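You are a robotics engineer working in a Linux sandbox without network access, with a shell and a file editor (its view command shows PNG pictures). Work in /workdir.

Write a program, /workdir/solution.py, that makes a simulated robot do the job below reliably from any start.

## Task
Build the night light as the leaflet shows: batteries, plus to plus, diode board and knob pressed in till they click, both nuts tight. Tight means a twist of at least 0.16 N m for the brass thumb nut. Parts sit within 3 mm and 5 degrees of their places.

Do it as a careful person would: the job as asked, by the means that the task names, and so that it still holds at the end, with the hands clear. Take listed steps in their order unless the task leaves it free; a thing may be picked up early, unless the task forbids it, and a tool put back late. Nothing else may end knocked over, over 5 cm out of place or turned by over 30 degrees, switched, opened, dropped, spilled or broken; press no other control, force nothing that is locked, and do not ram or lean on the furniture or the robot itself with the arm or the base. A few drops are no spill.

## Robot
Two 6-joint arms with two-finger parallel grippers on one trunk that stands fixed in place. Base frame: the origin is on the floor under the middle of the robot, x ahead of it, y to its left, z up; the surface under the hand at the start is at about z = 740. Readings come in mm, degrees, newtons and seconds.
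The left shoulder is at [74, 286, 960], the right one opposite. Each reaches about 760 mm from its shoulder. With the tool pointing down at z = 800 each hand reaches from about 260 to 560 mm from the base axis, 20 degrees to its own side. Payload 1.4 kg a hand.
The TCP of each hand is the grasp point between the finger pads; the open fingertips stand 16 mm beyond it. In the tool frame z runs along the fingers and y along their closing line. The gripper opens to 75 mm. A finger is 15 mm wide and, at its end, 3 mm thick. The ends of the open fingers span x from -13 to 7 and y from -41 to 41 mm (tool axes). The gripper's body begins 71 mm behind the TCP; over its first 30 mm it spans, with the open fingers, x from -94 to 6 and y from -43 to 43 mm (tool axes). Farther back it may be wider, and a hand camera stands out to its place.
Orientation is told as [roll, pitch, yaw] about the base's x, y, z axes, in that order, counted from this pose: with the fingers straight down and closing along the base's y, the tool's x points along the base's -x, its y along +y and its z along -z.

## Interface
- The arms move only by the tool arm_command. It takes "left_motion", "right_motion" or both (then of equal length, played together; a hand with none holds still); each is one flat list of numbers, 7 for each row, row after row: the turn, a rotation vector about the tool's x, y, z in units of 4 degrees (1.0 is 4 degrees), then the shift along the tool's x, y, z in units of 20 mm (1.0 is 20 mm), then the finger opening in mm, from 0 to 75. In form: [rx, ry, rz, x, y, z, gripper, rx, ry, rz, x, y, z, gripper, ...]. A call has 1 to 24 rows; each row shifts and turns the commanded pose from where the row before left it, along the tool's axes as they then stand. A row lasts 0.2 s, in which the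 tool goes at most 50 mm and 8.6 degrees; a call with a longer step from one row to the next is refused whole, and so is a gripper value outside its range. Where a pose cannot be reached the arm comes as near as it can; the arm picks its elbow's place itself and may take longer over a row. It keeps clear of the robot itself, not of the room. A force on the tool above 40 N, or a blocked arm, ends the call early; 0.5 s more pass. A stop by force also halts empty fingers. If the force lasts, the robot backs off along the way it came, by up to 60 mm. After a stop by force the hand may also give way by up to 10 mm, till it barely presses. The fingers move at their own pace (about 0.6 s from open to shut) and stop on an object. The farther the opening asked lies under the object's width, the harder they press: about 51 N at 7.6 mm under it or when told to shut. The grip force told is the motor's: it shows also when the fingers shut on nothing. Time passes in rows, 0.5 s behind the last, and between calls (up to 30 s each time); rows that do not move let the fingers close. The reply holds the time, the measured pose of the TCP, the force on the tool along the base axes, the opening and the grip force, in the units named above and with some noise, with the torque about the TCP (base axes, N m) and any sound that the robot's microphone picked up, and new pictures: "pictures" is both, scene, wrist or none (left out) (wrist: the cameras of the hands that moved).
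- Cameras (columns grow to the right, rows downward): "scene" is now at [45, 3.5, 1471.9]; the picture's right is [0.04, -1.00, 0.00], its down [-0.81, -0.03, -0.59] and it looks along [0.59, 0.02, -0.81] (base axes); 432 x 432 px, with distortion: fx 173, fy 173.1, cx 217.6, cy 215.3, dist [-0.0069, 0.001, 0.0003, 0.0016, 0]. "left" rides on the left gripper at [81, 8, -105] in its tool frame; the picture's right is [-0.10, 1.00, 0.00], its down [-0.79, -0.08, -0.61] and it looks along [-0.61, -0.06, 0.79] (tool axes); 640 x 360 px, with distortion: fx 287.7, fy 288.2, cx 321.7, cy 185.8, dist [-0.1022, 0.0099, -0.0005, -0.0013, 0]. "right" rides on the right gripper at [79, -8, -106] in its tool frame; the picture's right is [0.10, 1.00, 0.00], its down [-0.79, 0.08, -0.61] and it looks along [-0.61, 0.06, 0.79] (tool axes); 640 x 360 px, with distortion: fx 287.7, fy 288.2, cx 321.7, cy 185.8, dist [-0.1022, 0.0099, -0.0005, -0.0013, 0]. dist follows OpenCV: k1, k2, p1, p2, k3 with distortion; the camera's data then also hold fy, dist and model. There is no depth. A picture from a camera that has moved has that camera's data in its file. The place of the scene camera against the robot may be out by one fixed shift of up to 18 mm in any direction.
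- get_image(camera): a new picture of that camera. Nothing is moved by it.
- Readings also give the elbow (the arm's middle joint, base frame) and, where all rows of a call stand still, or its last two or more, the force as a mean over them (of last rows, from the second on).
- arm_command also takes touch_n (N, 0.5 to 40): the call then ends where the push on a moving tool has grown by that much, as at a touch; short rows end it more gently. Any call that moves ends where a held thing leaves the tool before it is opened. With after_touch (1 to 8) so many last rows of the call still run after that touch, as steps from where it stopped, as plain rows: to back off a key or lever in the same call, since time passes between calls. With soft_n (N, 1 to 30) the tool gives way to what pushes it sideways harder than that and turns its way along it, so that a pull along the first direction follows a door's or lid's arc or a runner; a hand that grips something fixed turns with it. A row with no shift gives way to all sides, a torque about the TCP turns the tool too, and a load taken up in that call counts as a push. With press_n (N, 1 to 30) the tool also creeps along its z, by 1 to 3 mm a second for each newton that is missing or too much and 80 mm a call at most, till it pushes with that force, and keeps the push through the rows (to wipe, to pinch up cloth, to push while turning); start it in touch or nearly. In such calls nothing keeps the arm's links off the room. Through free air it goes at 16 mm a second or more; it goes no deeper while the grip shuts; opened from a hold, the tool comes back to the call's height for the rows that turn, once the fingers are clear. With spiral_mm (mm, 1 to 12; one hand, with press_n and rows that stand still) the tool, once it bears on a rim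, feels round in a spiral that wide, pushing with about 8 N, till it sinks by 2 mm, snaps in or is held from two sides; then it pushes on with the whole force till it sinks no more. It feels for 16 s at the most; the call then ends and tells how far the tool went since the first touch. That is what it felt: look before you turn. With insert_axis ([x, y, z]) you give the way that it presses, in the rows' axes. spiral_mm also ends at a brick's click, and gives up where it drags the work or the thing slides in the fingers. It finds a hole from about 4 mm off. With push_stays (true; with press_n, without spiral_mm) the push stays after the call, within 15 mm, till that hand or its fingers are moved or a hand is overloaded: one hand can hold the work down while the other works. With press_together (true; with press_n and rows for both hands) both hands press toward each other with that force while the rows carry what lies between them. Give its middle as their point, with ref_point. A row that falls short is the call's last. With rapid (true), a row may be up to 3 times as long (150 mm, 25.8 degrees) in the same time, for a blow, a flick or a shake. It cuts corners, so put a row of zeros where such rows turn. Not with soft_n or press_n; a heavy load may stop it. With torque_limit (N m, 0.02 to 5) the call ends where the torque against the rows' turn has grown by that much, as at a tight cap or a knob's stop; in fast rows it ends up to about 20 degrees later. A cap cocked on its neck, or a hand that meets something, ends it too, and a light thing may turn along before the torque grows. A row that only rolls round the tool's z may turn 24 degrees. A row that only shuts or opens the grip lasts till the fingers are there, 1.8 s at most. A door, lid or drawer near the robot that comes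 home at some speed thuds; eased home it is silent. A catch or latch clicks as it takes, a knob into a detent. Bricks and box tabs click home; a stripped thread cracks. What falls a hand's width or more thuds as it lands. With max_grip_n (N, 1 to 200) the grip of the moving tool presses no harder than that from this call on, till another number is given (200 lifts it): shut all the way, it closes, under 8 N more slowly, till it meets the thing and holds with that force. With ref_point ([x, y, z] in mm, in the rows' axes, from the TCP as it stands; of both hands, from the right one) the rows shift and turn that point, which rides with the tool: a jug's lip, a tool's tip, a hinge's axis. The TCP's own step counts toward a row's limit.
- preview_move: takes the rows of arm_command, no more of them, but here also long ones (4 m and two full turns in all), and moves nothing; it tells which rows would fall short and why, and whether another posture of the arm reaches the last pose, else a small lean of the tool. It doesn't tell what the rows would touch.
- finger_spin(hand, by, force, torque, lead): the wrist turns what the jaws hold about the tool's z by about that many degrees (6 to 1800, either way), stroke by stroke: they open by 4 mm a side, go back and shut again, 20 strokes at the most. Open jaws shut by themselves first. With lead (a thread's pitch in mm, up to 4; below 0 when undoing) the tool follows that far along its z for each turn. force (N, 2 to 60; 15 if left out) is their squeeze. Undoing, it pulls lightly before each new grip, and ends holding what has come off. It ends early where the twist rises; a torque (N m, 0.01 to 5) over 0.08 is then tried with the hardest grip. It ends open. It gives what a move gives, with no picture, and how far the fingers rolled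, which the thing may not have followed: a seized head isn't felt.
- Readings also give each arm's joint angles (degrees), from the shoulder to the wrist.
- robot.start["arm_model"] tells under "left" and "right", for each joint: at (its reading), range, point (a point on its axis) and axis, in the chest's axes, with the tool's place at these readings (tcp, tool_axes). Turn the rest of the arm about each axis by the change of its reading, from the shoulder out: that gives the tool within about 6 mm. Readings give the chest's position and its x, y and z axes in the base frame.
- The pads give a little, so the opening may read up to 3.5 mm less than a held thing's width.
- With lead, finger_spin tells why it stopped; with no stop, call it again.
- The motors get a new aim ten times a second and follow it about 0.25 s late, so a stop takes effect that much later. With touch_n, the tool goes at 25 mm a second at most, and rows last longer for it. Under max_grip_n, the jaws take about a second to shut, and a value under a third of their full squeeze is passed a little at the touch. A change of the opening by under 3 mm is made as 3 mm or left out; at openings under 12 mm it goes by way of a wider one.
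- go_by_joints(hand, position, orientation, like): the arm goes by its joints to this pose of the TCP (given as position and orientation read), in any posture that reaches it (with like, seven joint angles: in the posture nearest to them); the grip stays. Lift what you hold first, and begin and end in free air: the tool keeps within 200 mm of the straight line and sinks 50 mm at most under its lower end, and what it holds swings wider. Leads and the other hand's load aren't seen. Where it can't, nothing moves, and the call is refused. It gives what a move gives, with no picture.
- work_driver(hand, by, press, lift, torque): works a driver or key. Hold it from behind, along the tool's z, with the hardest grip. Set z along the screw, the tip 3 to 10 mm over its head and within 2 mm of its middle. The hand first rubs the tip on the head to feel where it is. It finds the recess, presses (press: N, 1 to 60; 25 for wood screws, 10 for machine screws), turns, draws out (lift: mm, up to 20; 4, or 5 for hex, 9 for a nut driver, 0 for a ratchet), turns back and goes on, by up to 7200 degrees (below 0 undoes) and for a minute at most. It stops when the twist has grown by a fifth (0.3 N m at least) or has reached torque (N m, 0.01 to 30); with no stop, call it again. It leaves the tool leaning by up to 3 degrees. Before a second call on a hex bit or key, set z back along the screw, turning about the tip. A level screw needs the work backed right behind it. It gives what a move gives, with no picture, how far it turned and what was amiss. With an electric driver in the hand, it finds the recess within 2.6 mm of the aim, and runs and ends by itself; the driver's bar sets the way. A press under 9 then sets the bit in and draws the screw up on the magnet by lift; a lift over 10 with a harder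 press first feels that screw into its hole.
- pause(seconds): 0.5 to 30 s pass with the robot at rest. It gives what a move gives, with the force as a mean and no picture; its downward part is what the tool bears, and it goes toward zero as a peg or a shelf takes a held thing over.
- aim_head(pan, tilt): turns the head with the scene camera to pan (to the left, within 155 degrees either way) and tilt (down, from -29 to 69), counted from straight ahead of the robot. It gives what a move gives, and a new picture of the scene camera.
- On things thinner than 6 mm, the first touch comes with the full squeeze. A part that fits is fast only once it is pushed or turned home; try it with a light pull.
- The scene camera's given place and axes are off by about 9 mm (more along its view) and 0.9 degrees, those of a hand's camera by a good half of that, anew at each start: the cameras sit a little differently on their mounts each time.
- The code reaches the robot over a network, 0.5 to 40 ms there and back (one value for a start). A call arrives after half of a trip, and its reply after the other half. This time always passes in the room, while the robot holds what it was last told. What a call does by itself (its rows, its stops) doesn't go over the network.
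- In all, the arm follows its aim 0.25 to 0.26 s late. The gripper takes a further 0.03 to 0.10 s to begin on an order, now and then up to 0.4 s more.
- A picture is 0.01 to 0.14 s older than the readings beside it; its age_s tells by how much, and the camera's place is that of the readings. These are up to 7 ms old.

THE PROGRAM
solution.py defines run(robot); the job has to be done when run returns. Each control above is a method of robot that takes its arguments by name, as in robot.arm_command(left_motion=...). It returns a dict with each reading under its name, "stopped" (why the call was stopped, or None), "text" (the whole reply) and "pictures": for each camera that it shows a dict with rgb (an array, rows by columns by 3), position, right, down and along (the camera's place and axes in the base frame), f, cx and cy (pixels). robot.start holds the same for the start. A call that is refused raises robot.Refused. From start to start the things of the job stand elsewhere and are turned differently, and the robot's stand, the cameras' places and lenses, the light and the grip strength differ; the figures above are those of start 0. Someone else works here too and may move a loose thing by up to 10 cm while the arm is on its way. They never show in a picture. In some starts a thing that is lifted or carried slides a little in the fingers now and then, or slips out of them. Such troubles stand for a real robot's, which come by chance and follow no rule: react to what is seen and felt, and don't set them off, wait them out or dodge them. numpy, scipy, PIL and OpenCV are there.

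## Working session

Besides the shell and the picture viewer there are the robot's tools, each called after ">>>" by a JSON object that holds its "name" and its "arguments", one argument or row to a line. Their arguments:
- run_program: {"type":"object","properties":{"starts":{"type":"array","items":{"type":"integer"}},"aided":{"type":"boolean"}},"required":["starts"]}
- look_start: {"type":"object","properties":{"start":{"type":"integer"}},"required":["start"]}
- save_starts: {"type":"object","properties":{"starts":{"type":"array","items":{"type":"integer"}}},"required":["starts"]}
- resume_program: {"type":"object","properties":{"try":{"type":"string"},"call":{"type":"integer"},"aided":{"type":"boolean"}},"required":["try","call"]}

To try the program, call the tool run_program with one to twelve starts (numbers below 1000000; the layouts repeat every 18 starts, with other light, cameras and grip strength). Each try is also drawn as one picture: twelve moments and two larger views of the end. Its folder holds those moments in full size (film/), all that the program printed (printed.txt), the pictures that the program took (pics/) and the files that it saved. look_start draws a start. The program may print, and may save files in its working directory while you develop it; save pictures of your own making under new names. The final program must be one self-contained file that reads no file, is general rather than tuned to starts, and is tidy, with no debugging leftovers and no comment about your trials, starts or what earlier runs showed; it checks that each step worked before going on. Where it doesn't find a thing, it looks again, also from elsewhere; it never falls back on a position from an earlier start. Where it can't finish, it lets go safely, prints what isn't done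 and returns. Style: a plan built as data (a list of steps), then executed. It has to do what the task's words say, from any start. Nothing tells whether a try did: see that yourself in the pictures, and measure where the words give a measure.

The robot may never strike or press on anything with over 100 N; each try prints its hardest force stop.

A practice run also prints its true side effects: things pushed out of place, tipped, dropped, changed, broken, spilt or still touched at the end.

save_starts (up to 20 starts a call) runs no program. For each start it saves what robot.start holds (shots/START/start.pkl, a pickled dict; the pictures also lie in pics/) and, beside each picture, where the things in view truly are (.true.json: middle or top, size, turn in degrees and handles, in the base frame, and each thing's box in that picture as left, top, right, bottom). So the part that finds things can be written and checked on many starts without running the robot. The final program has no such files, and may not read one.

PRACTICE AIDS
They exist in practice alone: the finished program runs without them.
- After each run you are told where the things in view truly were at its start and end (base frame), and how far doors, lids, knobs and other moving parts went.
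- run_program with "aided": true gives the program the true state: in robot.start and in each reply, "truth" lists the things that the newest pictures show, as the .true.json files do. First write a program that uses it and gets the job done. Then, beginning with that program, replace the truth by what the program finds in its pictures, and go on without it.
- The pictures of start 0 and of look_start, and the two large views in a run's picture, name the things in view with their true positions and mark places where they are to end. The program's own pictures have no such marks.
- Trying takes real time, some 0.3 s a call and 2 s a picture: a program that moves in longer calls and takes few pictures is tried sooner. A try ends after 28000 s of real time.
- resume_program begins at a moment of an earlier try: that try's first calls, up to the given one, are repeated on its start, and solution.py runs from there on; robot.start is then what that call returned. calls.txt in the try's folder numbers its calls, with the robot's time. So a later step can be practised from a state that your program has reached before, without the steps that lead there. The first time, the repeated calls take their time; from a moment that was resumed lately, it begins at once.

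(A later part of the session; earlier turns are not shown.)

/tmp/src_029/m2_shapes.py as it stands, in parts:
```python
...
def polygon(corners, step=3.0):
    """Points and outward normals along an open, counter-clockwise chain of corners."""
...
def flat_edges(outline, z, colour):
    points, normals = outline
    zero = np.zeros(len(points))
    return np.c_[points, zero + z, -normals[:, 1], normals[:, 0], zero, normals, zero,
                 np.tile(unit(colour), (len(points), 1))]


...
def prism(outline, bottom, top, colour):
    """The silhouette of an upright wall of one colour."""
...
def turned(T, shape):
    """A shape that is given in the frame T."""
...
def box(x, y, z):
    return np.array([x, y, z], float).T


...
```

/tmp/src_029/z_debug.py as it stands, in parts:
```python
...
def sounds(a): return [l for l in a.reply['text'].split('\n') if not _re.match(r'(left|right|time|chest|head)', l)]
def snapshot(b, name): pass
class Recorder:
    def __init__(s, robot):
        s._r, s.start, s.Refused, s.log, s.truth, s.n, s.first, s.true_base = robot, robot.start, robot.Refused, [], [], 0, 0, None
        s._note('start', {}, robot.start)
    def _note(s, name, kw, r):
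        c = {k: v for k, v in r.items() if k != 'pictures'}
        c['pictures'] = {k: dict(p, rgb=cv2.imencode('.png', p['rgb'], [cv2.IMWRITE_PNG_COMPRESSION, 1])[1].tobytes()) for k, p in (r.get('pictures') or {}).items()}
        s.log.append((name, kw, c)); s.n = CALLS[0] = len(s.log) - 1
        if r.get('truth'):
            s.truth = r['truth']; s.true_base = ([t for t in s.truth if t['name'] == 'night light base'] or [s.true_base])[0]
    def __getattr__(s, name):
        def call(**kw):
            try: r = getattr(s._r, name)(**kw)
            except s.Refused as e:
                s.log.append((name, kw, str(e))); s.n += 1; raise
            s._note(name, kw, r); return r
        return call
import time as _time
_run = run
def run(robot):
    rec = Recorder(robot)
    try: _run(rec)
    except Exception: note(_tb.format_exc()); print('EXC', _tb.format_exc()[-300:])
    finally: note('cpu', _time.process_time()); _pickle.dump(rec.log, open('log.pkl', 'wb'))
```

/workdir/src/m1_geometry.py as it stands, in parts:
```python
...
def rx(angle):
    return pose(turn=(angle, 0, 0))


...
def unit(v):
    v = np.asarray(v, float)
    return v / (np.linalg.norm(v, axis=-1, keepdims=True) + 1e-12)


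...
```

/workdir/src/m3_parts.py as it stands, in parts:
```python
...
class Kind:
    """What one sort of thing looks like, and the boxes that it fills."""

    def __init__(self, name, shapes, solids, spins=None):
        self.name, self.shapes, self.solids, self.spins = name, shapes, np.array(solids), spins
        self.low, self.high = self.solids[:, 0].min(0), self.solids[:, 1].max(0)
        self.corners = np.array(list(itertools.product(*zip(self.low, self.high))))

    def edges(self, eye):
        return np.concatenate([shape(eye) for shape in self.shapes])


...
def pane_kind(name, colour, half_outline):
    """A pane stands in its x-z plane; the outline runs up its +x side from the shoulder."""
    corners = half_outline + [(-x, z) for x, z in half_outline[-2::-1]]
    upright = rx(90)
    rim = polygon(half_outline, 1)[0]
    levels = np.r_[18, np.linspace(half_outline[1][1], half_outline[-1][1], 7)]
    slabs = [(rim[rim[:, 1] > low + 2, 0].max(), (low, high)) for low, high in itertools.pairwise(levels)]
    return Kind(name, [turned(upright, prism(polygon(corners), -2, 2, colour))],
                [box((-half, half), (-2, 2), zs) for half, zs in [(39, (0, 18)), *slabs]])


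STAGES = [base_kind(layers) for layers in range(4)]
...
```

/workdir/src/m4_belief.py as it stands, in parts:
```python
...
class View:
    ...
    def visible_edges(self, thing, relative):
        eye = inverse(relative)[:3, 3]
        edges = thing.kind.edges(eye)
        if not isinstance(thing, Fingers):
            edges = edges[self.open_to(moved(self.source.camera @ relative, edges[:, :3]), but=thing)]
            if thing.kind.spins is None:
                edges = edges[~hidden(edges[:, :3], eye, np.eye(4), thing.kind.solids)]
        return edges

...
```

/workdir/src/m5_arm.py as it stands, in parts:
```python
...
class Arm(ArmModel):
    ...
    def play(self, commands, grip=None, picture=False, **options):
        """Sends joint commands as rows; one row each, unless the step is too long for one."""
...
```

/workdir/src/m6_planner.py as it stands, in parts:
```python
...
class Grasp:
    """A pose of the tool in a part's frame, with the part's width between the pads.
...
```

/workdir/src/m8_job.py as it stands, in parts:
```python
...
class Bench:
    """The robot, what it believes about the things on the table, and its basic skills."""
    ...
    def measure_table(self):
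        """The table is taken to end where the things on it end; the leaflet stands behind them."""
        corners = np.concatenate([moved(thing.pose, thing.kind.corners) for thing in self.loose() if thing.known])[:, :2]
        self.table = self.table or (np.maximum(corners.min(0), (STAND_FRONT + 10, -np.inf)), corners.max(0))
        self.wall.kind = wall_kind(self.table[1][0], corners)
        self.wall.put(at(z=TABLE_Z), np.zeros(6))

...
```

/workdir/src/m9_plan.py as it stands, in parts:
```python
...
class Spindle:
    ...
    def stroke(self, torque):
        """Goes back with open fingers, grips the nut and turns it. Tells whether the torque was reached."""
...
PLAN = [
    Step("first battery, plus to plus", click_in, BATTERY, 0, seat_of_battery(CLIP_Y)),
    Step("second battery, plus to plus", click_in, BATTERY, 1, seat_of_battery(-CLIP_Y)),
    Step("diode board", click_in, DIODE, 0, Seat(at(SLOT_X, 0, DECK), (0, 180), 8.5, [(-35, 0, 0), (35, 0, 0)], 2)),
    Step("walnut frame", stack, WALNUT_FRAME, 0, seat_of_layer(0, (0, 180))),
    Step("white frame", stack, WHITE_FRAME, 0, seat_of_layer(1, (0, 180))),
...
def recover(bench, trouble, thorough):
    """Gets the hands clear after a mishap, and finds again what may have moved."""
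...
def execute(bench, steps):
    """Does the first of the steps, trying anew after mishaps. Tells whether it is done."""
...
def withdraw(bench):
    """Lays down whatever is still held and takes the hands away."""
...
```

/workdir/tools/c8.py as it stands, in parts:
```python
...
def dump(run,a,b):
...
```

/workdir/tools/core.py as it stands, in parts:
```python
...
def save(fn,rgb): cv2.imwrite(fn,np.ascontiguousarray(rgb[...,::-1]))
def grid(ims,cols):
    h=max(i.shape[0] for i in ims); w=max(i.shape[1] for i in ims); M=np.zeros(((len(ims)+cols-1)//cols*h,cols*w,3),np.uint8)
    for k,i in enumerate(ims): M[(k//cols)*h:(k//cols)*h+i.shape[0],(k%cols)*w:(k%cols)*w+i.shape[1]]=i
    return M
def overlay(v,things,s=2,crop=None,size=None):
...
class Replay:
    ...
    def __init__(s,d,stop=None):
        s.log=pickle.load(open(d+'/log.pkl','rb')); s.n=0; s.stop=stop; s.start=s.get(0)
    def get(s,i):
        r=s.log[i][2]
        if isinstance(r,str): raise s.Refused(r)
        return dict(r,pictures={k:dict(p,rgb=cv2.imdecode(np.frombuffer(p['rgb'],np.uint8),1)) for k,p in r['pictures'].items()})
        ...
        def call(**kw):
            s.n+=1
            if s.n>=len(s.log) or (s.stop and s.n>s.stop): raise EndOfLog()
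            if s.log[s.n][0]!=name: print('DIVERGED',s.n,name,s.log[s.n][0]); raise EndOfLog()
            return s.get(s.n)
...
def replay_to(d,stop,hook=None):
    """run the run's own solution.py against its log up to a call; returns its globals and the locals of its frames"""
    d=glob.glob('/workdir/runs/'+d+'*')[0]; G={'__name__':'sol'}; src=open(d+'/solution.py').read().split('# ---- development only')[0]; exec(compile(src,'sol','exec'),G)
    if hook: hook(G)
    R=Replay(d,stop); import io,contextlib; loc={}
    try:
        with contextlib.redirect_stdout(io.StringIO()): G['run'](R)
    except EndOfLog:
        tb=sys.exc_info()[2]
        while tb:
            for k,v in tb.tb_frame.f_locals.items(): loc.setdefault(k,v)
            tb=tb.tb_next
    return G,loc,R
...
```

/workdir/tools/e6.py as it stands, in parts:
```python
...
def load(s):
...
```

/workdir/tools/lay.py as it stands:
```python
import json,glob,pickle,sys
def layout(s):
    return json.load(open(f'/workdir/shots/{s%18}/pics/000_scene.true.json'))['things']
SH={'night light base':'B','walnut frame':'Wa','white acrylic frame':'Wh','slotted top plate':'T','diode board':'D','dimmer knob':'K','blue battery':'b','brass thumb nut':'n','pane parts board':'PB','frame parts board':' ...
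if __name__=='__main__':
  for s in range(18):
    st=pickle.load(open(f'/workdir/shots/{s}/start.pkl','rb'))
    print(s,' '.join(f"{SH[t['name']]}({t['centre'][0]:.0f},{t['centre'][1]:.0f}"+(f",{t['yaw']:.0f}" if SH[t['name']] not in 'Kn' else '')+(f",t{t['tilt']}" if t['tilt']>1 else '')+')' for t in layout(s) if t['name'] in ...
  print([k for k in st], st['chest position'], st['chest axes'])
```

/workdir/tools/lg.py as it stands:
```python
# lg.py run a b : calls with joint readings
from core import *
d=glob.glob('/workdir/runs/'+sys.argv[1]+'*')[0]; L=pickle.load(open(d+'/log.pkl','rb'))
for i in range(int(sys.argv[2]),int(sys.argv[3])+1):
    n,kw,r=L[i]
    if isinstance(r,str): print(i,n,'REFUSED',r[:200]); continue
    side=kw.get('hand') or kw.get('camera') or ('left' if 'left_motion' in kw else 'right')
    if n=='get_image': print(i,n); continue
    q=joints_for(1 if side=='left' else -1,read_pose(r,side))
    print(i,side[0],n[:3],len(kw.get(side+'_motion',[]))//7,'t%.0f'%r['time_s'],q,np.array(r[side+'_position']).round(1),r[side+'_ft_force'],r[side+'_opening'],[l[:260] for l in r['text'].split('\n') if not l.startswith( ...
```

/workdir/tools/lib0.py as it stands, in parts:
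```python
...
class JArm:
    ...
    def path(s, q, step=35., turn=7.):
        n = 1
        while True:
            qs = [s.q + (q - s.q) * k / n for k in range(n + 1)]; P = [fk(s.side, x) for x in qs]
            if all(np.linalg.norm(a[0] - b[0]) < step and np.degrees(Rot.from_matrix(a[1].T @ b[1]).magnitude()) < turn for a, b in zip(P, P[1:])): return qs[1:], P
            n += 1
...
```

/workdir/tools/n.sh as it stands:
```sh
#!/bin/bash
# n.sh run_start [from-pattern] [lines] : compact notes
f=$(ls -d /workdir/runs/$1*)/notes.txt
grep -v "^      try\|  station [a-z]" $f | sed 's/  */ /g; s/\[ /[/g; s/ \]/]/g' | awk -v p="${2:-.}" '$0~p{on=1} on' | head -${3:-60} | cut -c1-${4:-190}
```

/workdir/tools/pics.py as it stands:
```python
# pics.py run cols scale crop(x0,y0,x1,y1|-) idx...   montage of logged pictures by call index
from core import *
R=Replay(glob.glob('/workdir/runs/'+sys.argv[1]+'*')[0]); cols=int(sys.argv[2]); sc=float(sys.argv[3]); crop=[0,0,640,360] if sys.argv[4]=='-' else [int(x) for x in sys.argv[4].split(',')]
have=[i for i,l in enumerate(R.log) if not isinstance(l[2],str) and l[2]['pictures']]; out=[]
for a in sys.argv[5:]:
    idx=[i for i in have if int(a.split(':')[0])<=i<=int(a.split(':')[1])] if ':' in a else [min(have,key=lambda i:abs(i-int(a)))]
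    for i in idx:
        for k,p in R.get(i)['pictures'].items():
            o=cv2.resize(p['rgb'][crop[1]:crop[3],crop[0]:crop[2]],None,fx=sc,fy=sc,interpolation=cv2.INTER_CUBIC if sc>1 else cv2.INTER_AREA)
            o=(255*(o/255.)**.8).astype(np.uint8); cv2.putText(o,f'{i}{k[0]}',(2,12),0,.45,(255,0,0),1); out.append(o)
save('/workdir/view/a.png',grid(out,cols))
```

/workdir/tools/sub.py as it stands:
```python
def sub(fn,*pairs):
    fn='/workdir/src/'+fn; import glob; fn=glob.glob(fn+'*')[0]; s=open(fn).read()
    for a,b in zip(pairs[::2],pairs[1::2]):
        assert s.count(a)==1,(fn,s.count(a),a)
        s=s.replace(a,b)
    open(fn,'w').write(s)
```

View /workdir/view/a.png

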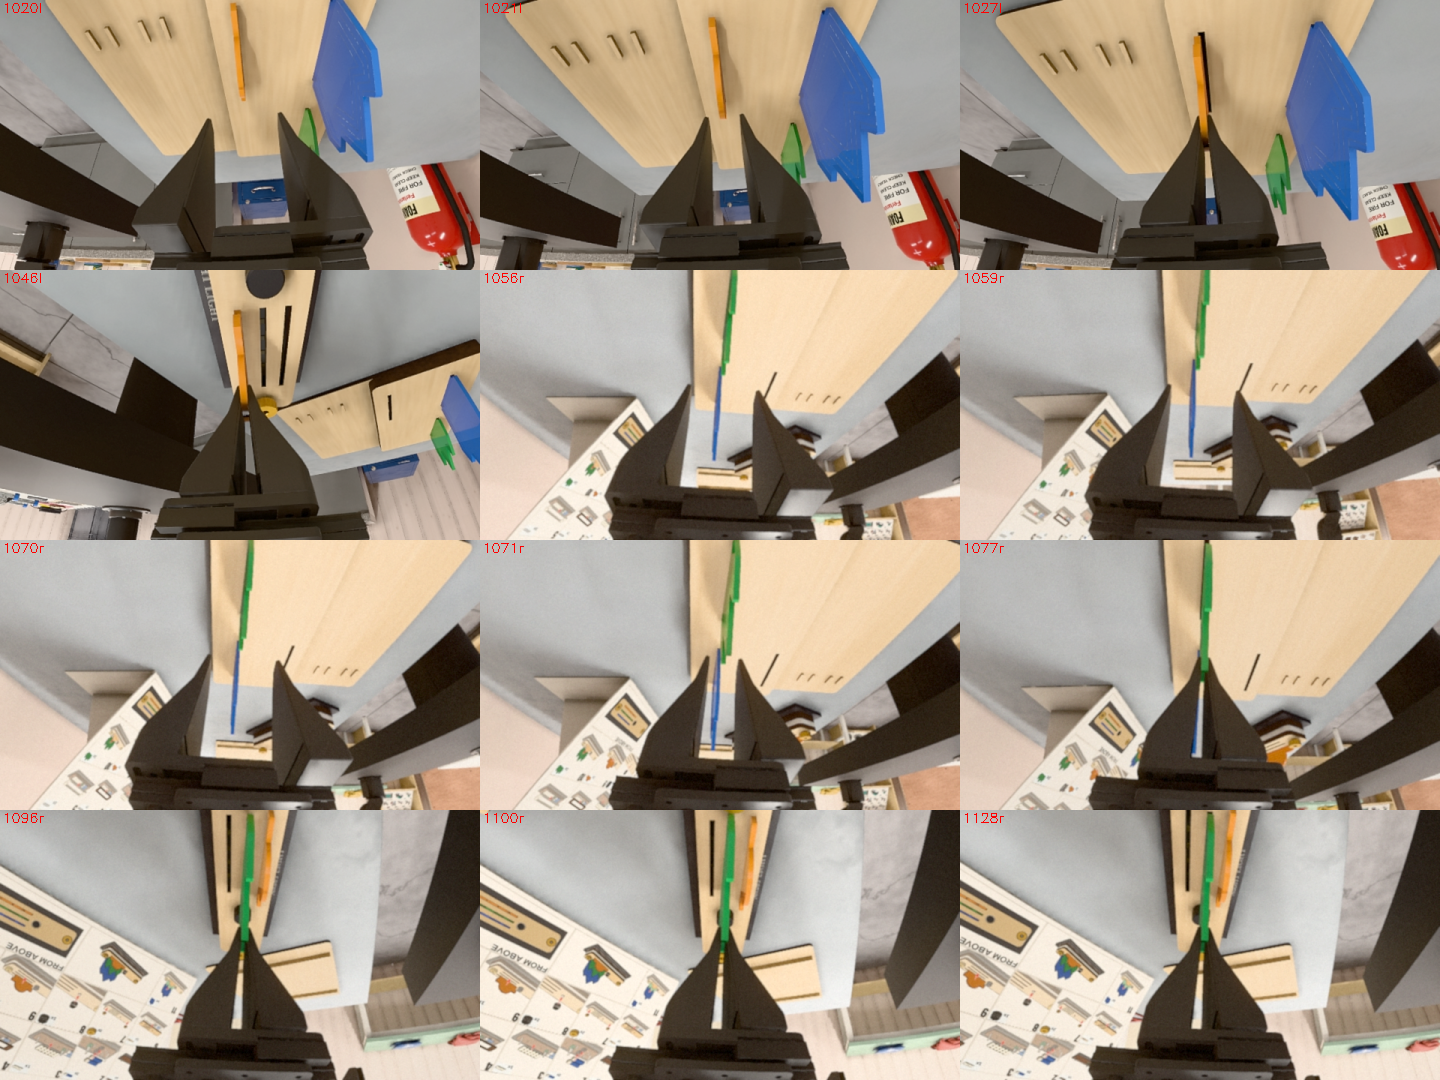

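```bash
cd /workdir && tools/n.sh 030_start24 "== orange" 400 170 | grep -v "steer\|base True 0.9\|base True 1.00\|diode board None\|pane None" | head -90
```

```text
== orange pane try 0 call 610 t 1066
 station 207 [366.46 1.9 743.15 0.01 -0.05 90.26] [14.53 14.53]
 orange pane: right cost 0.9 final True gap 8.0 tool [-1.35 0. 59.25 0. -10. 0.] goal [382.27 41.96 769.74 0.01 -0.05 90.26]
 [612] orange pane True 0.83/29/1.8 slip 0 
 [613] orange pane True 0.76/25/2.3 slip 0 
 grasp err [-0.2 0.38 0.09 -0.1 -0.02 0.08]
 [618] orange pane True 1.00/15/0.5 slip 0 
 in hand [0.37 0.07 0.49 0.41 0.08 0.18] 3.1 [0.0, 0.0, -1.9]
 [621] orange pane True 0.93/14/0.9 slip 0 
 [623] orange pane True 1.00/15/0.8 slip 0 
 [629] orange pane True 0.80/12/1.5 slip 0 
 [635] orange pane True 1.00/15/1.0 slip 0 
 [637] orange pane True 1.00/15/1.0 slip 0 
 hover [2.3 -1.94 25.48] 7.48125316832666 [48. 47. 66. 57. 83. -38.] [0.06 -0.35 -0.23 -0.01 -0.04 -0.06]
 sunk [0.22 0.35 17.27] -0.7257471367860688 [-0.9, -2.3, 0.7]
 rubbed [0.75 0.46 15.64] -2.3644002520265275 [-1.6, -3.3, 3.1]
 [640] orange pane True 1.00/15/1.0 slip 0 
 landed (0, 0) [0.87 -0.22 16.2] -1.7999246847145258 TRUE [39. -16. 73.] yaw 1.0 tilt 1 base [366.0, 2.0, 769.0] 90.0
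 [644] orange pane True 1.00/15/1.0 slip 0 
 [651] orange pane True 1.00/15/0.9 slip 0 
 [655] orange pane True 1.00/15/1.0 slip 0 
 [658] orange pane True 1.00/15/1.1 slip 0 
 hover [2.35 -1.52 25.05] 7.049382931707285 [48. 47. 65. 57. 83. -38.] [0.06 -0.38 -0.2 0.22 -0.11 -0.01]
 sunk [0.12 0.39 17.04] -0.9609005238027493 [-1.7, -2.4, 2.6]
 rubbed [0.23 0.72 15.71] -2.2866829146720846 [-1.1, -1.4, 3.5]
 [662] orange pane True 1.00/15/1.0 slip 0 
 landed (0, 0) [0.53 -0.3 16.39] -1.6116003971481376 TRUE [39. -16. 73.] yaw 1.0 tilt 1 base [366.0, 2.0, 769.0] 90.0
 [667] orange pane True 1.00/15/1.0 slip 0 
 [673] orange pane True 1.00/15/1.0 slip 0 
 [675] orange pane True 1.00/15/1.0 slip 0 
 hover [2. -1.15 21.63] 3.627792233710423 [48. 47. 66. 56. 83. -38.] [0.06 -0.41 -0.2 0.04 0.04 -0.01]
 sunk [0.32 -0.19 16.51] -1.486216728723818 [-1.5, -1.7, 0.2]
 rubbed [0.48 -0.17 15.6] -2.400338552081095 [-2.2, -2.3, 2.9]
 [678] orange pane True 1.00/15/1.0 slip 0 
 landed (0.8, 0) [0.97 -0.19 16.14] -1.8636095502284178 TRUE [39. -16. 73.] yaw 1.0 tilt 1 base [366.0, 2.0, 769.0] 90.0
 [682] orange pane True 1.00/15/1.0 slip 0 
 [688] orange pane True 1.00/15/1.0 slip 0 
 [691] orange pane True 1.00/15/0.9 slip 0 
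 [694] orange pane True 1.00/15/1.0 slip 0 
 hover [0.56 -1.03 22.33] 4.333164798215037 [48. 47. 66. 57. 83. -38.] [0.06 -0.43 -0.17 0.02 0.04 -0.01]
 sunk [-0.4 0.29 17.61] -0.3892319775242612 [-2.5, -2.1, 2.3]
 rubbed [-0.16 0.42 17.19] -0.8050054222087937 [-2.1, -3.1, 2.8]
 [699] orange pane True 1.00/15/1.0 slip 0 
 landed (-0.8, 0) [0.54 0.68 17.96] -0.04188312902321911 TRUE [39. -15. 75.] yaw 1.0 tilt 1 base [366.0, 2.0, 769.0] 90.0
 [703] orange pane True 1.00/15/1.0 slip 0 
 [709] orange pane True 1.00/15/1.0 slip 0 
 [715] orange pane True 1.00/15/1.0 slip 0 
 [719] orange pane True 1.00/15/1.0 slip 0 
 hover [1.82 -0.33 23.16] 5.157909567855157 [49. 47. 66. 57. 83. -38.] [0.06 -0.39 -0.1 -0.05 0.05 -0.01]
 sunk [0.27 1.01 17.13] -0.8713948851057438 [-3.5, -4.9, 0.7]
 rubbed [0.29 1.06 16.5] -1.49583249076845 [-3.1, -3.0, 3.6]
 [724] orange pane True 1.00/15/1.0 slip 0 
 landed (0, 0.7) [-0.37 -0.31 17.01] -0.9861326226984346 TRUE [38. -16. 74.] yaw 1.0 tilt 1 base [366.0, 2.0, 769.0] 90.0
 [728] orange pane True 1.00/15/0.9 slip 0 
 [734] orange pane True 1.00/15/1.1 slip 0 
 [737] orange pane True 1.00/15/1.0 slip 0 
 [741] orange pane True 0.93/14/1.0 slip 0 
 hover [2.01 -2.46 24.53] 6.530950674622275 [48. 47. 66. 56. 83. -38.] [0.06 -0.47 -0.11 -0.06 -0.21 -0.01]
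 sunk [-0.17 -0.25 16.99] -1.012790483531873 [-1.4, -2.3, 1.8]
 rubbed [0.1 0.12 15.49] -2.5114842819914855 [-0.4, 0.7, 4.3]
 [745] orange pane True 1.00/15/0.9 slip 0 
 landed (0, -0.7) [0.85 -0.19 16.23] -1.7723733923649405 TRUE [39. -16. 73.] yaw 1.0 tilt 1 base [366.0, 2.0, 769.0] 90.0
 [749] orange pane True 1.00/15/1.0 slip 0 
 [756] orange pane True 1.00/15/0.9 slip 0 
 [761] orange pane True 1.00/15/1.0 slip 0 
 [763] orange pane True 1.00/15/1.0 slip 0 
 hover [1. -0.97 21.18] 3.181619422266138 [48. 47. 66. 56. 83. -38.] [0.06 -0.47 -0.13 -0.04 -0.13 -0.01]
 sunk [-0.1 0.31 16.18] -1.8233751014341095 [-2.7, -1.7, 1.9]
 rubbed [0.06 0.55 15.38] -2.6167000620080643 [-0.4, -0.7, 2.1]
 [767] orange pane True 1.00/15/1.0 slip 0 
 landed (0, 0) [0.9 -0.23 16.23] -1.7670240014119116 TRUE [39. -16. 73.] yaw 1.0 tilt 1 base [366.0, 2.0, 769.0] 90.0
 [771] orange pane True 1.00/15/0.9 slip 0 
 [775] orange pane True 1.00/15/1.1 slip 0 
 [777] orange pane True 1.00/15/1.1 slip 0 
 hover [2.74 -1.05 21.28] 3.2751140657594107 [48. 47. 66. 56. 82. -38.] [0.06 -0.47 -0.12 -0.08 -0.12 -0.03]
 sunk [1.97 0.02 16.82] -1.1798159446997687 [-1.7, -2.5, 0.9]
 rubbed [1.32 0.38 10.25] -7.747615107397152 [-0.3, -0.4, 0.8]
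 [780] base True 0.85/300/0.8 slip 0 
 [780] orange pane True 1.00/15/0.9 slip 0 
 landed (1.6, 0) [1.11 -0.02 10.22] -7.783497692133253 TRUE [39. -16. 67.] yaw 0.0 tilt 1 base [366.0, 2.0, 769.0] 90.0
 lowered [1.38 -0.35 -0.46] [0.0, 0.5, 4.5]
 [782] orange pane True 1.00/15/1.2 slip 0 
 down [0.05 1.48 -0.25 0.15 1.48 -0.06]
 [785] orange pane True 0.92/23/0.6 slip 0 
 left [0.13 -0.02 0.03] 0.14826544548763929 TRUE [40. -16. 56.] yaw 0.0 tilt 0 base [366.0, 2.0, 769.0] 90.0
== green pane try 0 call 785 t 1245
 green pane: right cost 5.4 final True gap 8.0 tool [-1.35 -2.55 99.05 8.98 -9.98 -0.79] goal [365.7 43. 769.76 0.03 -0.04 90.28]
 [788] green pane True 0.73/44/1.2 slip 0 
 [789] green pane True 0.62/38/0.9 slip 0 
 grasp err [0.96 1.56 -0.69 -0.44 0.04 -0.18]
```

```bash
cd /workdir && python3 tools/lg.py 030_start24 786 802; tools/n.sh 030_start24 "== green" 14 170; python3 tools/pics.py 030_start24 3 0.75 - 788 789 794 796 798 800; python3 - <<'E'
import sys; sys.path.insert(0,'tools')
from lay import layout
for s in range(18):
    L=layout(s); print(s,[(t['name'][:6],t['centre'][:2],t['yaw']) for t in L if 'pane' in t['name']])
E
```

```text
786 r go_ 0 t1246 [ 48.35  46.93  64.9   57.88  82.34 -38.02] [377.1  49.4 860.2] [0.1, 0.2, -1.7] 12.2 
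787 r arm 24 t1251 [ 8.49 49.66 50.41 66.22 94.04 48.68] [ 553.5 -204.9  904.9] [-6.0, -0.6, -0.8] 45.1 
788 r arm 13 t1254 [-8.22 58.24 37.72 71.88 98.88 85.55] [ 599.6 -360.1  892.9] [-5.6, 0.8, -1.1] 45.1 
789 r arm 6 t1257 [-8.27 57.55 45.5  64.68 98.94 84.87] [ 600.1 -360.9  864.5] [7.8, -1.1, 1.0] 20.2 
790 r arm 4 t1258 [-8.3  57.17 49.66 60.17 98.97 85.21] [ 602.1 -361.5  850. ] [6.6, -0.2, -0.4] 20.2 
791 r arm 2 t1259 [-8.23 57.14 50.12 59.95 98.79 85.25] [ 601.2 -360.2  848.1] [-0.6, -0.3, -0.4] 6.5 
792 r arm 2 t1261 [-8.17 57.04 50.06 61.35 99.02 85.08] [ 595.7 -359.5  848. ] [2.3, -0.1, 0.1] 3.9 
793 r arm 2 t1262 [-8.17 57.08 49.99 61.38 99.02 85.08] [ 595.8 -359.5  848. ] [2.9, -0.3, 0.7] 3.9 
794 r arm 5 t1263 [-8.1  56.46 45.38 67.97 99.29 85.04] [ 588.8 -358.7  872.3] [-2.4, -0.6, -4.1] 3.6 
795 r arm 2 t1264 [-8.1  56.82 45.49 67.9  99.33 85.1 ] [ 588.1 -358.7  868.6] [4.5, -1.0, -3.6] 2.9 
796 r arm 2 t1265 [-8.06 56.72 45.75 67.75 99.33 85.14] [ 587.9 -358.3  868.3] [1.6, -0.2, -3.7] 2.9 
797 get_image
798 r go_ 0 t1266 [-8.11 56.69 45.81 67.7  99.33 85.1 ] [ 587.8 -358.7  868.2] [1.9, 0.4, -4.2] 2.9 
799 r arm 24 t1272 [20.16 34.62 53.29 67.57 92.49 25.86] [ 503.3 -124.5 1010.5] [9.5, 2.8, 3.5] 2.9 
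800 r arm 24 t1277 [ 49.    29.94  65.8   68.55  82.49 -39.5 ] [349.6  24.  981.3] [-2.7, -3.1, -2.8] 2.7 
801 r arm 5 t1279 [ 48.91  41.81  62.77  63.52  81.43 -39.07] [367.5  48.6 908.8] [-0.7, -1.5, -0.7] 2.7 ['heard: thud']
802 r arm 5 t1281 [ 48.19  37.56  72.75  56.22  80.55 -36.12] [361.   39.1 896.6] [3.0, 4.1, 0.7] 2.7 
== green pane try 0 call 785 t 1245
 green pane: right cost 5.4 final True gap 8.0 tool [-1.35 -2.55 99.05 8.98 -9.98 -0.79] goal [365.7 43. 769.76 0.03 -0.04 90.28]
 [788] green pane True 0.73/44/1.2 slip 0 
 [789] green pane True 0.62/38/0.9 slip 0 
 steer 0 miss 1.94 [0. 0. 0. -0.18 0.53 0.]
 grasp err [0.96 1.56 -0.69 -0.44 0.04 -0.18]
 [797] green pane True 0.80/24/2.0 slip 0 
 in hand [-4.01 0.05 -0.07 0.49 0.85 0.49] 2.9 [1.6, -0.2, -3.7]
 [801] base True 0.79/239/1.2 slip 0 
 [801] diode board None None 
 [801] green pane True 0.57/17/3.1 slip 0.25 
 [804] base True 0.85/256/1.2 slip 0 
 [804] diode board None None 
 [804] green pane True 0.57/17/3.9 slip 0 
0 [('orange', [523.0, -229.0], -90.0), ('green ', [598.0, -357.0], -90.0), ('blue a', [598.0, -229.0], -90.0), ('pane p', [503.0, -295.0], -90.0)]
1 [('orange', [473.0, -129.0], -90.0), ('green ', [548.0, -257.0], -90.0), ('blue a', [548.0, -129.0], -90.0), ('pane p', [453.0, -195.0], -90.0)]
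2 [('orange', [373.0, -179.0], -90.0), ('green ', [448.0, -307.0], -90.0), ('blue a', [448.0, -179.0], -90.0), ('pane p', [353.0, -245.0], -90.0)]
3 [('orange', [523.0, -229.0], -90.0), ('green ', [598.0, -357.0], -90.0), ('blue a', [598.0, -229.0], -90.0), ('pane p', [503.0, -295.0], -90.0)]
4 [('orange', [458.0, -134.0], -84.0), ('green ', [547.0, -253.0], -84.0), ('blue a', [533.0, -126.0], -84.0), ('pane p', [446.0, -202.0], -84.0)]
5 [('orange', [423.0, -79.0], -90.0), ('green ', [498.0, -207.0], -90.0), ('blue a', [498.0, -79.0], -90.0), ('pane p', [403.0, -145.0], -90.0)]
6 [('orange', [523.0, -229.0], -90.0), ('green ', [598.0, -357.0], -90.0), ('blue a', [598.0, -229.0], -90.0), ('pane p', [503.0, -295.0], -90.0)]
7 [('orange', [523.0, -79.0], -90.0), ('green ', [598.0, -207.0], -90.0), ('blue a', [598.0, -79.0], -90.0), ('pane p', [503.0, -145.0], -90.0)]
8 [('orange', [373.0, -179.0], -90.0), ('green ', [448.0, -307.0], -90.0), ('blue a', [448.0, -179.0], -90.0), ('pane p', [353.0, -245.0], -90.0)]
9 [('orange', [473.0, -229.0], -90.0), ('green ', [548.0, -357.0], -90.0), ('blue a', [548.0, -229.0], -90.0), ('pane p', [453.0, -295.0], -90.0)]
10 [('orange', [523.0, -229.0], -90.0), ('green ', [598.0, -357.0], -90.0), ('blue a', [598.0, -229.0], -90.0), ('pane p', [503.0, -295.0], -90.0)]
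11 [('orange', [523.0, -229.0], -90.0), ('green ', [598.0, -357.0], -90.0), ('blue a', [598.0, -229.0], -90.0), ('pane p', [503.0, -295.0], -90.0)]
12 [('orange', [423.0, -129.0], -90.0), ('green ', [498.0, -257.0], -90.0), ('blue a', [498.0, -129.0], -90.0), ('pane p', [403.0, -195.0], -90.0)]
13 [('orange', [523.0, -279.0], -90.0), ('green ', [598.0, -407.0], -90.0), ('blue a', [598.0, -279.0], -90.0), ('pane p', [503.0, -345.0], -90.0)]
14 [('orange', [423.0, -79.0], -90.0), ('green ', [498.0, -207.0], -90.0), ('blue a', [498.0, -79.0], -90.0), ('pane p', [403.0, -145.0], -90.0)]
15 [('orange', [473.0, -229.0], -90.0), ('green ', [548.0, -357.0], -90.0), ('blue a', [548.0, -229.0], -90.0), ('pane p', [453.0, -295.0], -90.0)]
16 [('orange', [523.0, -179.0], -90.0), ('green ', [598.0, -307.0], -90.0), ('blue a', [598.0, -179.0], -90.0), ('pane p', [503.0, -245.0], -90.0)]
17 [('orange', [432.0, -261.0], -87.0), ('green ', [514.0, -385.0], -87.0), ('blue a', [507.0, -257.0], -87.0), ('pane p', [416.0, -328.0], -87.0)]
```

View /workdir/view/a.png

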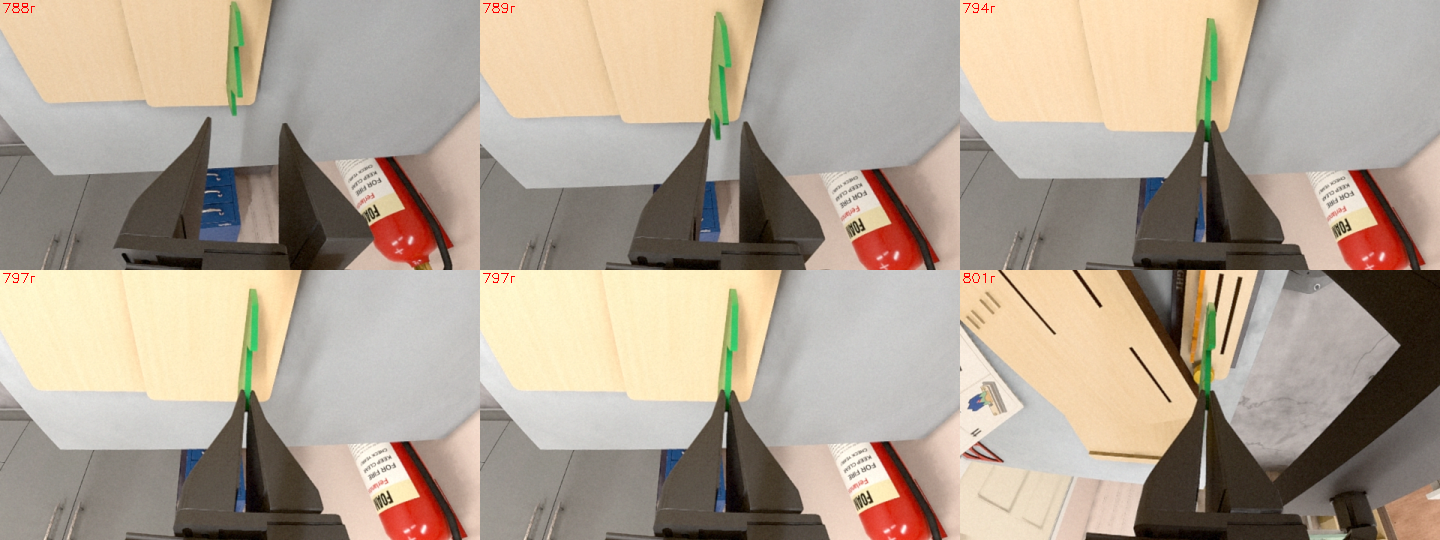

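```bash
cd /workdir && tools/n.sh 030_start24 "== top plate try 0" 100 170 | grep -v "steer" | head -75
```

```text
== top plate try 0 call 223 t 411
 station 185 [362.61 1.16 743.6 -0. -0.02 90.6] [51.22 51.22]
 top plate: left cost 1.4 final True gap 8.0 tool [53.5 0. 18.3 0. -0. 180.] goal [362.6 1.15 778.15 -0. -0.02 90.6]
 [226] top plate True 0.92/355/0.8 slip 0 
 [227] top plate True 0.90/333/0.9 slip 0 
 grasp err [0.78 0.12 -0.79 0.27 0.07 0.1]
 [231] top plate True 0.73/230/0.5 slip 0 
 in hand [-0.84 -0.27 1.22 -0.66 0.07 -0.1] 57.1 [-0.2, -0.1, -2.8]
 [234] base True 0.92/45/2.3 slip 0 
 [234] diode board None None 
 [234] top plate True 0.89/282/1.1 slip 0 
 [236] base True 0.86/30/2.0 slip 0 
 [236] diode board None None 
 [236] top plate True 0.97/308/0.8 slip 0 
 [240] base True 0.84/32/2.5 slip 0 
 [240] diode board None None 
 [240] top plate True 0.95/301/0.8 slip 0 
 [244] base True 0.79/26/2.5 slip 0 
 [244] diode board None None 
 [244] top plate True 0.93/296/0.8 slip 0 
 [246] base True 0.86/30/1.3 slip 0 
 [246] diode board None None 
 [246] top plate True 0.97/309/0.9 slip 0 
 hover [-2.24 -2.18 27.93] 7.4813490935868 [44. 40. 86. 54. 91. -49.] [-0.14 -0.54 -0.32 -0.15 0.06 -0.27]
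 sunk [0.64 1.02 15.73] -4.723073640749362 [-2.0, 3.2, 2.2]
 rubbed [1.15 1.13 12.1] -8.352964661953706 [-2.0, 1.7, 1.9]
 [250] base True 0.93/28/2.1 slip 0 
 [250] diode board None None 
 [250] top plate True 0.96/291/0.8 slip 0.25 
 landed (0, 0) [1.66 -0.85 13.79] -6.664898265956481 TRUE [-0.98 1.02 55.] yaw -1.0 tilt 2 base [363.0, 1.0, 769.0] 91.0
 lowered [1.41 -2. 1.66] [-0.1, -0.7, 3.4]
 lowered [0.54 -2.34 0.82] [-3.8, 3.6, 2.5]
 [253] base True 0.71/32/2.1 slip 0 
 [253] diode board None None 
 [253] top plate True 0.96/277/1.0 slip 0.25 
 down [1.78 2.76 6.84 0.39 2.6 -1.13]
 [257] base True 0.84/27/1.3 slip 0 
 [257] diode board None None 
 [257] top plate True 0.91/268/0.4 slip 0 
 [263] base True 0.76/25/2.0 slip 0 
 [263] diode board None None 
 [263] top plate True 0.82/239/0.5 slip 0 
 [269] base True 0.90/28/1.2 slip 0.25 
 [269] diode board None None 
 [269] top plate True 0.91/267/0.5 slip 0 
 [275] base True 0.74/23/3.0 slip 0 
 [275] diode board None None 
 [275] top plate True 0.85/249/0.5 slip 0 
 hover [-1.74 -1.94 27.58] 7.1262692822211875 [46. 44. 80. 59. 93. -49.] [0.05 -0.42 -0.45 0.02 0.1 -0.14]
 sunk [0.65 0.61 18.55] -1.8961590091039398 [-2.5, 3.0, 3.4]
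 rubbed [0.36 0.79 18.38] -2.074039557815354 [-2.8, 2.7, 3.2]
 [280] base True 0.63/22/2.0 slip 0 
 [280] diode board None None 
 [280] top plate True 0.85/249/1.2 slip 0 
 landed (0, 0) [-0.55 2.62 17.69] -2.7572600724025733 TRUE [-1.93 4.03 61.] yaw -3.0 tilt 2 base [363.0, 1.0, 769.0] 91.0
 [284] base True 0.71/24/1.1 slip 0.25 
 [284] diode board None None 
 [284] top plate True 0.88/258/1.2 slip 0 
 [288] base True 0.78/25/1.7 slip 0 
 [288] diode board None None 
 [288] top plate True 0.89/261/1.2 slip 0 
 [291] base False None 0.44/21/1.5
TROUBLE call 291: the base is not where it was
== top plate try 1 call 291 t 503
 found base True [362.38 1.34 743.01 -0.03 -0.02 90.72] [1652. 250.]
 [309] base True 0.92/33/2.1 slip 0 
 [309] diode board None None 
 [309] top plate True 0.77/225/1.0 slip 0 
 [311] base True 0.79/26/1.3 slip 0 
 [311] diode board None None 
 [311] top plate True 0.89/262/0.9 slip 0 
 [315] base True 1.00/31/2.8 slip 0 
 [315] diode board None None 
 [315] top plate True 0.89/262/0.9 slip 0 
 [318] base True 0.77/24/1.0 slip 0.25 
```

```bash
cd /workdir && cat > tools/ovl.py <<'E'
# ovl.py run cols scale crop|- call... : replays the run's own solution and draws the belief after the looks at these calls
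from core import *
import core
run,cols,sc=sys.argv[1],int(sys.argv[2]),float(sys.argv[3]); crop=None if sys.argv[4]=='-' else [int(x) for x in sys.argv[4].split(',')]
calls=[int(a) for a in sys.argv[5:]]; ims={}
def hook(G):
    G['note']=lambda *a:None; G['CALLS']=[0]; G['truth']=lambda b,a,p:(a.reply.get('pictures') or a.play([a.command],picture=True)) and '' if b.robot.log[0][2].get('truth') else ''; G['sounds']=lambda a:''
    tr=G['View'].track
    def track(v,thing,*a,**k):
        r=tr(v,thing,*a,**k); n=v.source.robot.n
        if n in calls:
            o=overlay(v,[t for t in v.things if t.known],sc,crop); cv2.putText(o,str(n),(2,12),0,.45,(255,0,0),1); ims[n]=o
        return r
    G['View'].track=track
replay_to(run,max(calls),hook)
save('/workdir/view/a.png',grid([ims[n] for n in calls if n in ims],cols))
E
time python3 tools/ovl.py 030_start24 2 1.2 - 234 246 253 291
```

```text
real	3m50.740s
user	4m21.454s
sys	0m5.662s
```

View /workdir/view/a.png

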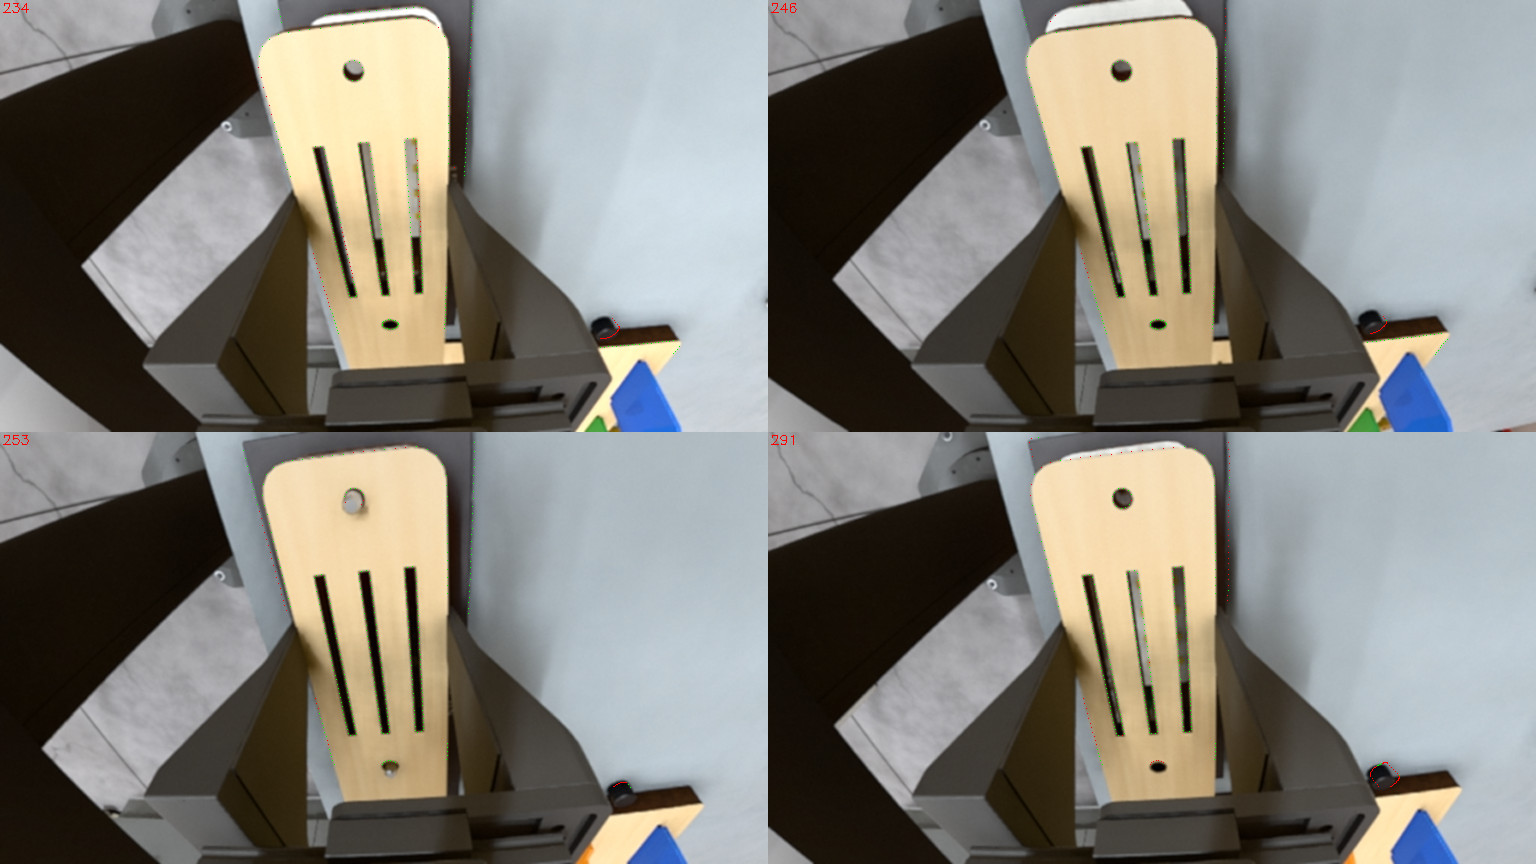

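```bash
cd /workdir
python3 - <<'E'
import re
p='/workdir/src/z_debug.py'; s=open(p).read()
s=s.replace("def snapshot(b, name): pass\n",'''SNAPS = {}
def snapshot(b, left):
    who = [None, *b.arms, *b.things]; ix = lambda x: [i for i, w in enumerate(who) if w is x][0]
    arms = [{k: (ix(v) if k == 'load' else v and dict(vars(v)) if k == 'grasp' else {a: c for a, c in v.items() if a != 'pictures'} if k == 'reply' else v) for k, v in vars(a).items() if k not in ('robot', 'belief')} for a in b.arms]
    SNAPS[b.robot.n] = _pickle.dumps(dict(P=b.belief.P, arms=arms, left=left, table=b.table, fitted=[ix(t) for t in b.fitted], homes={ix(t): T for t, T in getattr(b, 'homes', {}).items()},
        stage=STAGES.index(b.base.kind), things=[(ix(t.holder), t.local, t.known) for t in b.things]))
def restore(robot, start, blob):
    S = _pickle.loads(blob); own, robot.start = robot.start, start; b = Bench(robot); robot.start = own; who = [None, *b.arms, *b.things]
    b.belief.P[:] = S['P']; b.table = S['table']; b.fitted = {who[i] for i in S['fitted']}; b.homes = {who[i]: T for i, T in S['homes'].items()}; b.base.kind = STAGES[S['stage']]
    for a, d in zip(b.arms, S['arms']):
        vars(a).update(d); a.load = who[d['load']]
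        if d['grasp']: a.grasp = Grasp.__new__(Grasp); vars(a.grasp).update(d['grasp'])
    for t, (h, T, k) in zip(b.things, S['things']): t.holder, t.local, t.known = who[h], T, k
    if b.table: b.measure_table()
    return b, S['left']
def unpack(r): return dict(r, pictures={k: dict(p, rgb=cv2.imdecode(np.frombuffer(p['rgb'], np.uint8), 1)) for k, p in r['pictures'].items()})
''')
s=s.replace('''    try: _run(rec)
''','''    try: resumed(rec) if RESUME else _run(rec)
''').replace("_pickle.dump(rec.log, open('log.pkl', 'wb'))","_pickle.dump(rec.log, open('log.pkl', 'wb')); _pickle.dump((START[0] or rec.log[0][2], SNAPS), open('snaps.pkl', 'wb'))")
s=s.replace("_run = run\n",'''_run = run
RESUME, START = None, [None]
def resumed(rec):
    path, call, count = RESUME
    START[0], snaps = _pickle.load(open(path, 'rb'))
    bench, left = restore(rec, unpack(START[0]), snaps[call]); steps = list(PLAN)[-left:]
    while steps and count and execute(bench, steps): steps.pop(0); count -= 1
    snapshot(bench, len(steps))
    if count: withdraw(bench)
''')
open(p,'w').write(s)
E
cat > /tmp/p7.py <<'E'
import sys; sys.path.insert(0,'tools')
from sub import sub
sub('m9','''            if trouble:
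                recover(''','''            snapshot(bench, len(steps))  # dbg
            if trouble:
                recover(''')
E
python3 /tmp/p7.py
cat > tools/mksnap.py <<'E'
# mksnap.py run : replays an old run and writes its snaps.pkl
from core import *
import pickle as _p
d=glob.glob('/workdir/runs/'+sys.argv[1]+'*')[0]; Z=open('/workdir/src/z_debug.py').read(); keep={}
def hook(G):
    G['_pickle']=_p; exec(Z[Z.index('SNAPS = {}'):Z.index('class Recorder')],G); keep['G']=G
    G['CALLS']=[0]; G['truth']=lambda b,a,p:(a.reply.get('pictures') or a.play([a.command],picture=True)) and '' if b.robot.log[0][2].get('truth') else ''; G['sounds']=lambda a:''
    def note(*a):
        if isinstance(a[0],str) and a[0].startswith('== '):
            f=sys._getframe(1); G['snapshot'](f.f_locals['bench'],len(f.f_locals['steps'])); print(a[0],file=sys.stderr,flush=True)
    G['note']=note
try: replay_to(sys.argv[1],int(sys.argv[2]),hook)
finally: _p.dump((pickle.load(open(d+'/log.pkl','rb'))[0][2],keep['G']['SNAPS']),open(d+'/snaps.pkl','wb'))
E
export OMP_NUM_THREADS=1 OPENBLAS_NUM_THREADS=1; (python3 tools/mksnap.py 030_start24 790 > /tmp/s24.txt 2>&1 &) ; (python3 tools/mksnap.py 030_start32 1060 > /tmp/s32.txt 2>&1 &); sleep 1; ls runs/030_start24; head -5 runs/030_start24/calls.txt | cut -c1-200
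```

```text
calls.txt
film
film.png
log.pkl
notes.txt
pics
printed.txt
solution.py
1 0.8 s go_by_joints
2 4.1 s arm_command
3 4.9 s go_by_joints
4 10.2 s arm_command
5 11.0 s go_by_joints
```

```bash
cd /workdir && cat > /tmp/p8.py <<'E'
import sys; sys.path.insert(0,'tools')
from sub import sub
sub('m3','''    """What one sort of thing looks like, and the boxes that it fills."""

    def __init__(self, name, shapes, solids, spins=None):
        self.name, self.shapes, self.solids, self.spins = name, shapes, np.array(solids), spins
''','''    """What one sort of thing looks like, the boxes that it fills, and the axis about which it is round.

    If it is boxy, the boxes also tell which of its own edges it hides.
    """

    def __init__(self, name, shapes, solids, spins=None, boxy=True):
        self.name, self.shapes, self.solids, self.spins = name, shapes, np.array(solids), spins
        self.boxy = boxy and spins is None
''',
'''    corners = half_outline + [(-x, z) for x, z in half_outline[-2::-1]]
    upright = rx(90)
    rim = polygon(half_outline, 1)[0]
''','''    corners = [(0, 0), (39, 0), (39, 18), *half_outline]
    faces = turned(rx(90), prism(polygon(corners + [(-x, z) for x, z in corners[-2::-1]]), -2, 2, colour))
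    ends, rim = flat_edges(stroke(46, 1.2, (0, 0), 4), 18, colour), polygon(half_outline, 1)[0]

    def seen(eye):
        edges = np.r_[faces(eye), ends]
        x, y, z = (edges[:, :3] + np.multiply.outer(np.arange(1, 90, 2), unit(eye - edges[:, :3]))).T
        return edges[~((abs(y) < 1.9) & (z < np.interp(abs(x), *np.transpose(half_outline[:0:-1]), right=0) - 0.5)).any(1)]
''',
'''    return Kind(name, [turned(upright, prism(polygon(corners), -2, 2, colour))],
                [box((-half, half), (-2, 2), zs) for half, zs in [(39, (0, 18)), *slabs]])''',
'''    return Kind(name, [seen], [box((-half, half), (-2, 2), zs) for half, zs in [(39, (0, 18)), *slabs]], boxy=False)''')
sub('m4','''            if thing.kind.spins is None:
                edges = edges[~hidden''','''            if thing.kind.boxy:
                edges = edges[~hidden''')
E
python3 /tmp/p8.py; cat /tmp/s24.txt /tmp/s32.txt
```

```text
== first battery, plus to plus try 0 call 0 t 0
== first battery, plus to plus try 0 call 0 t 0
```

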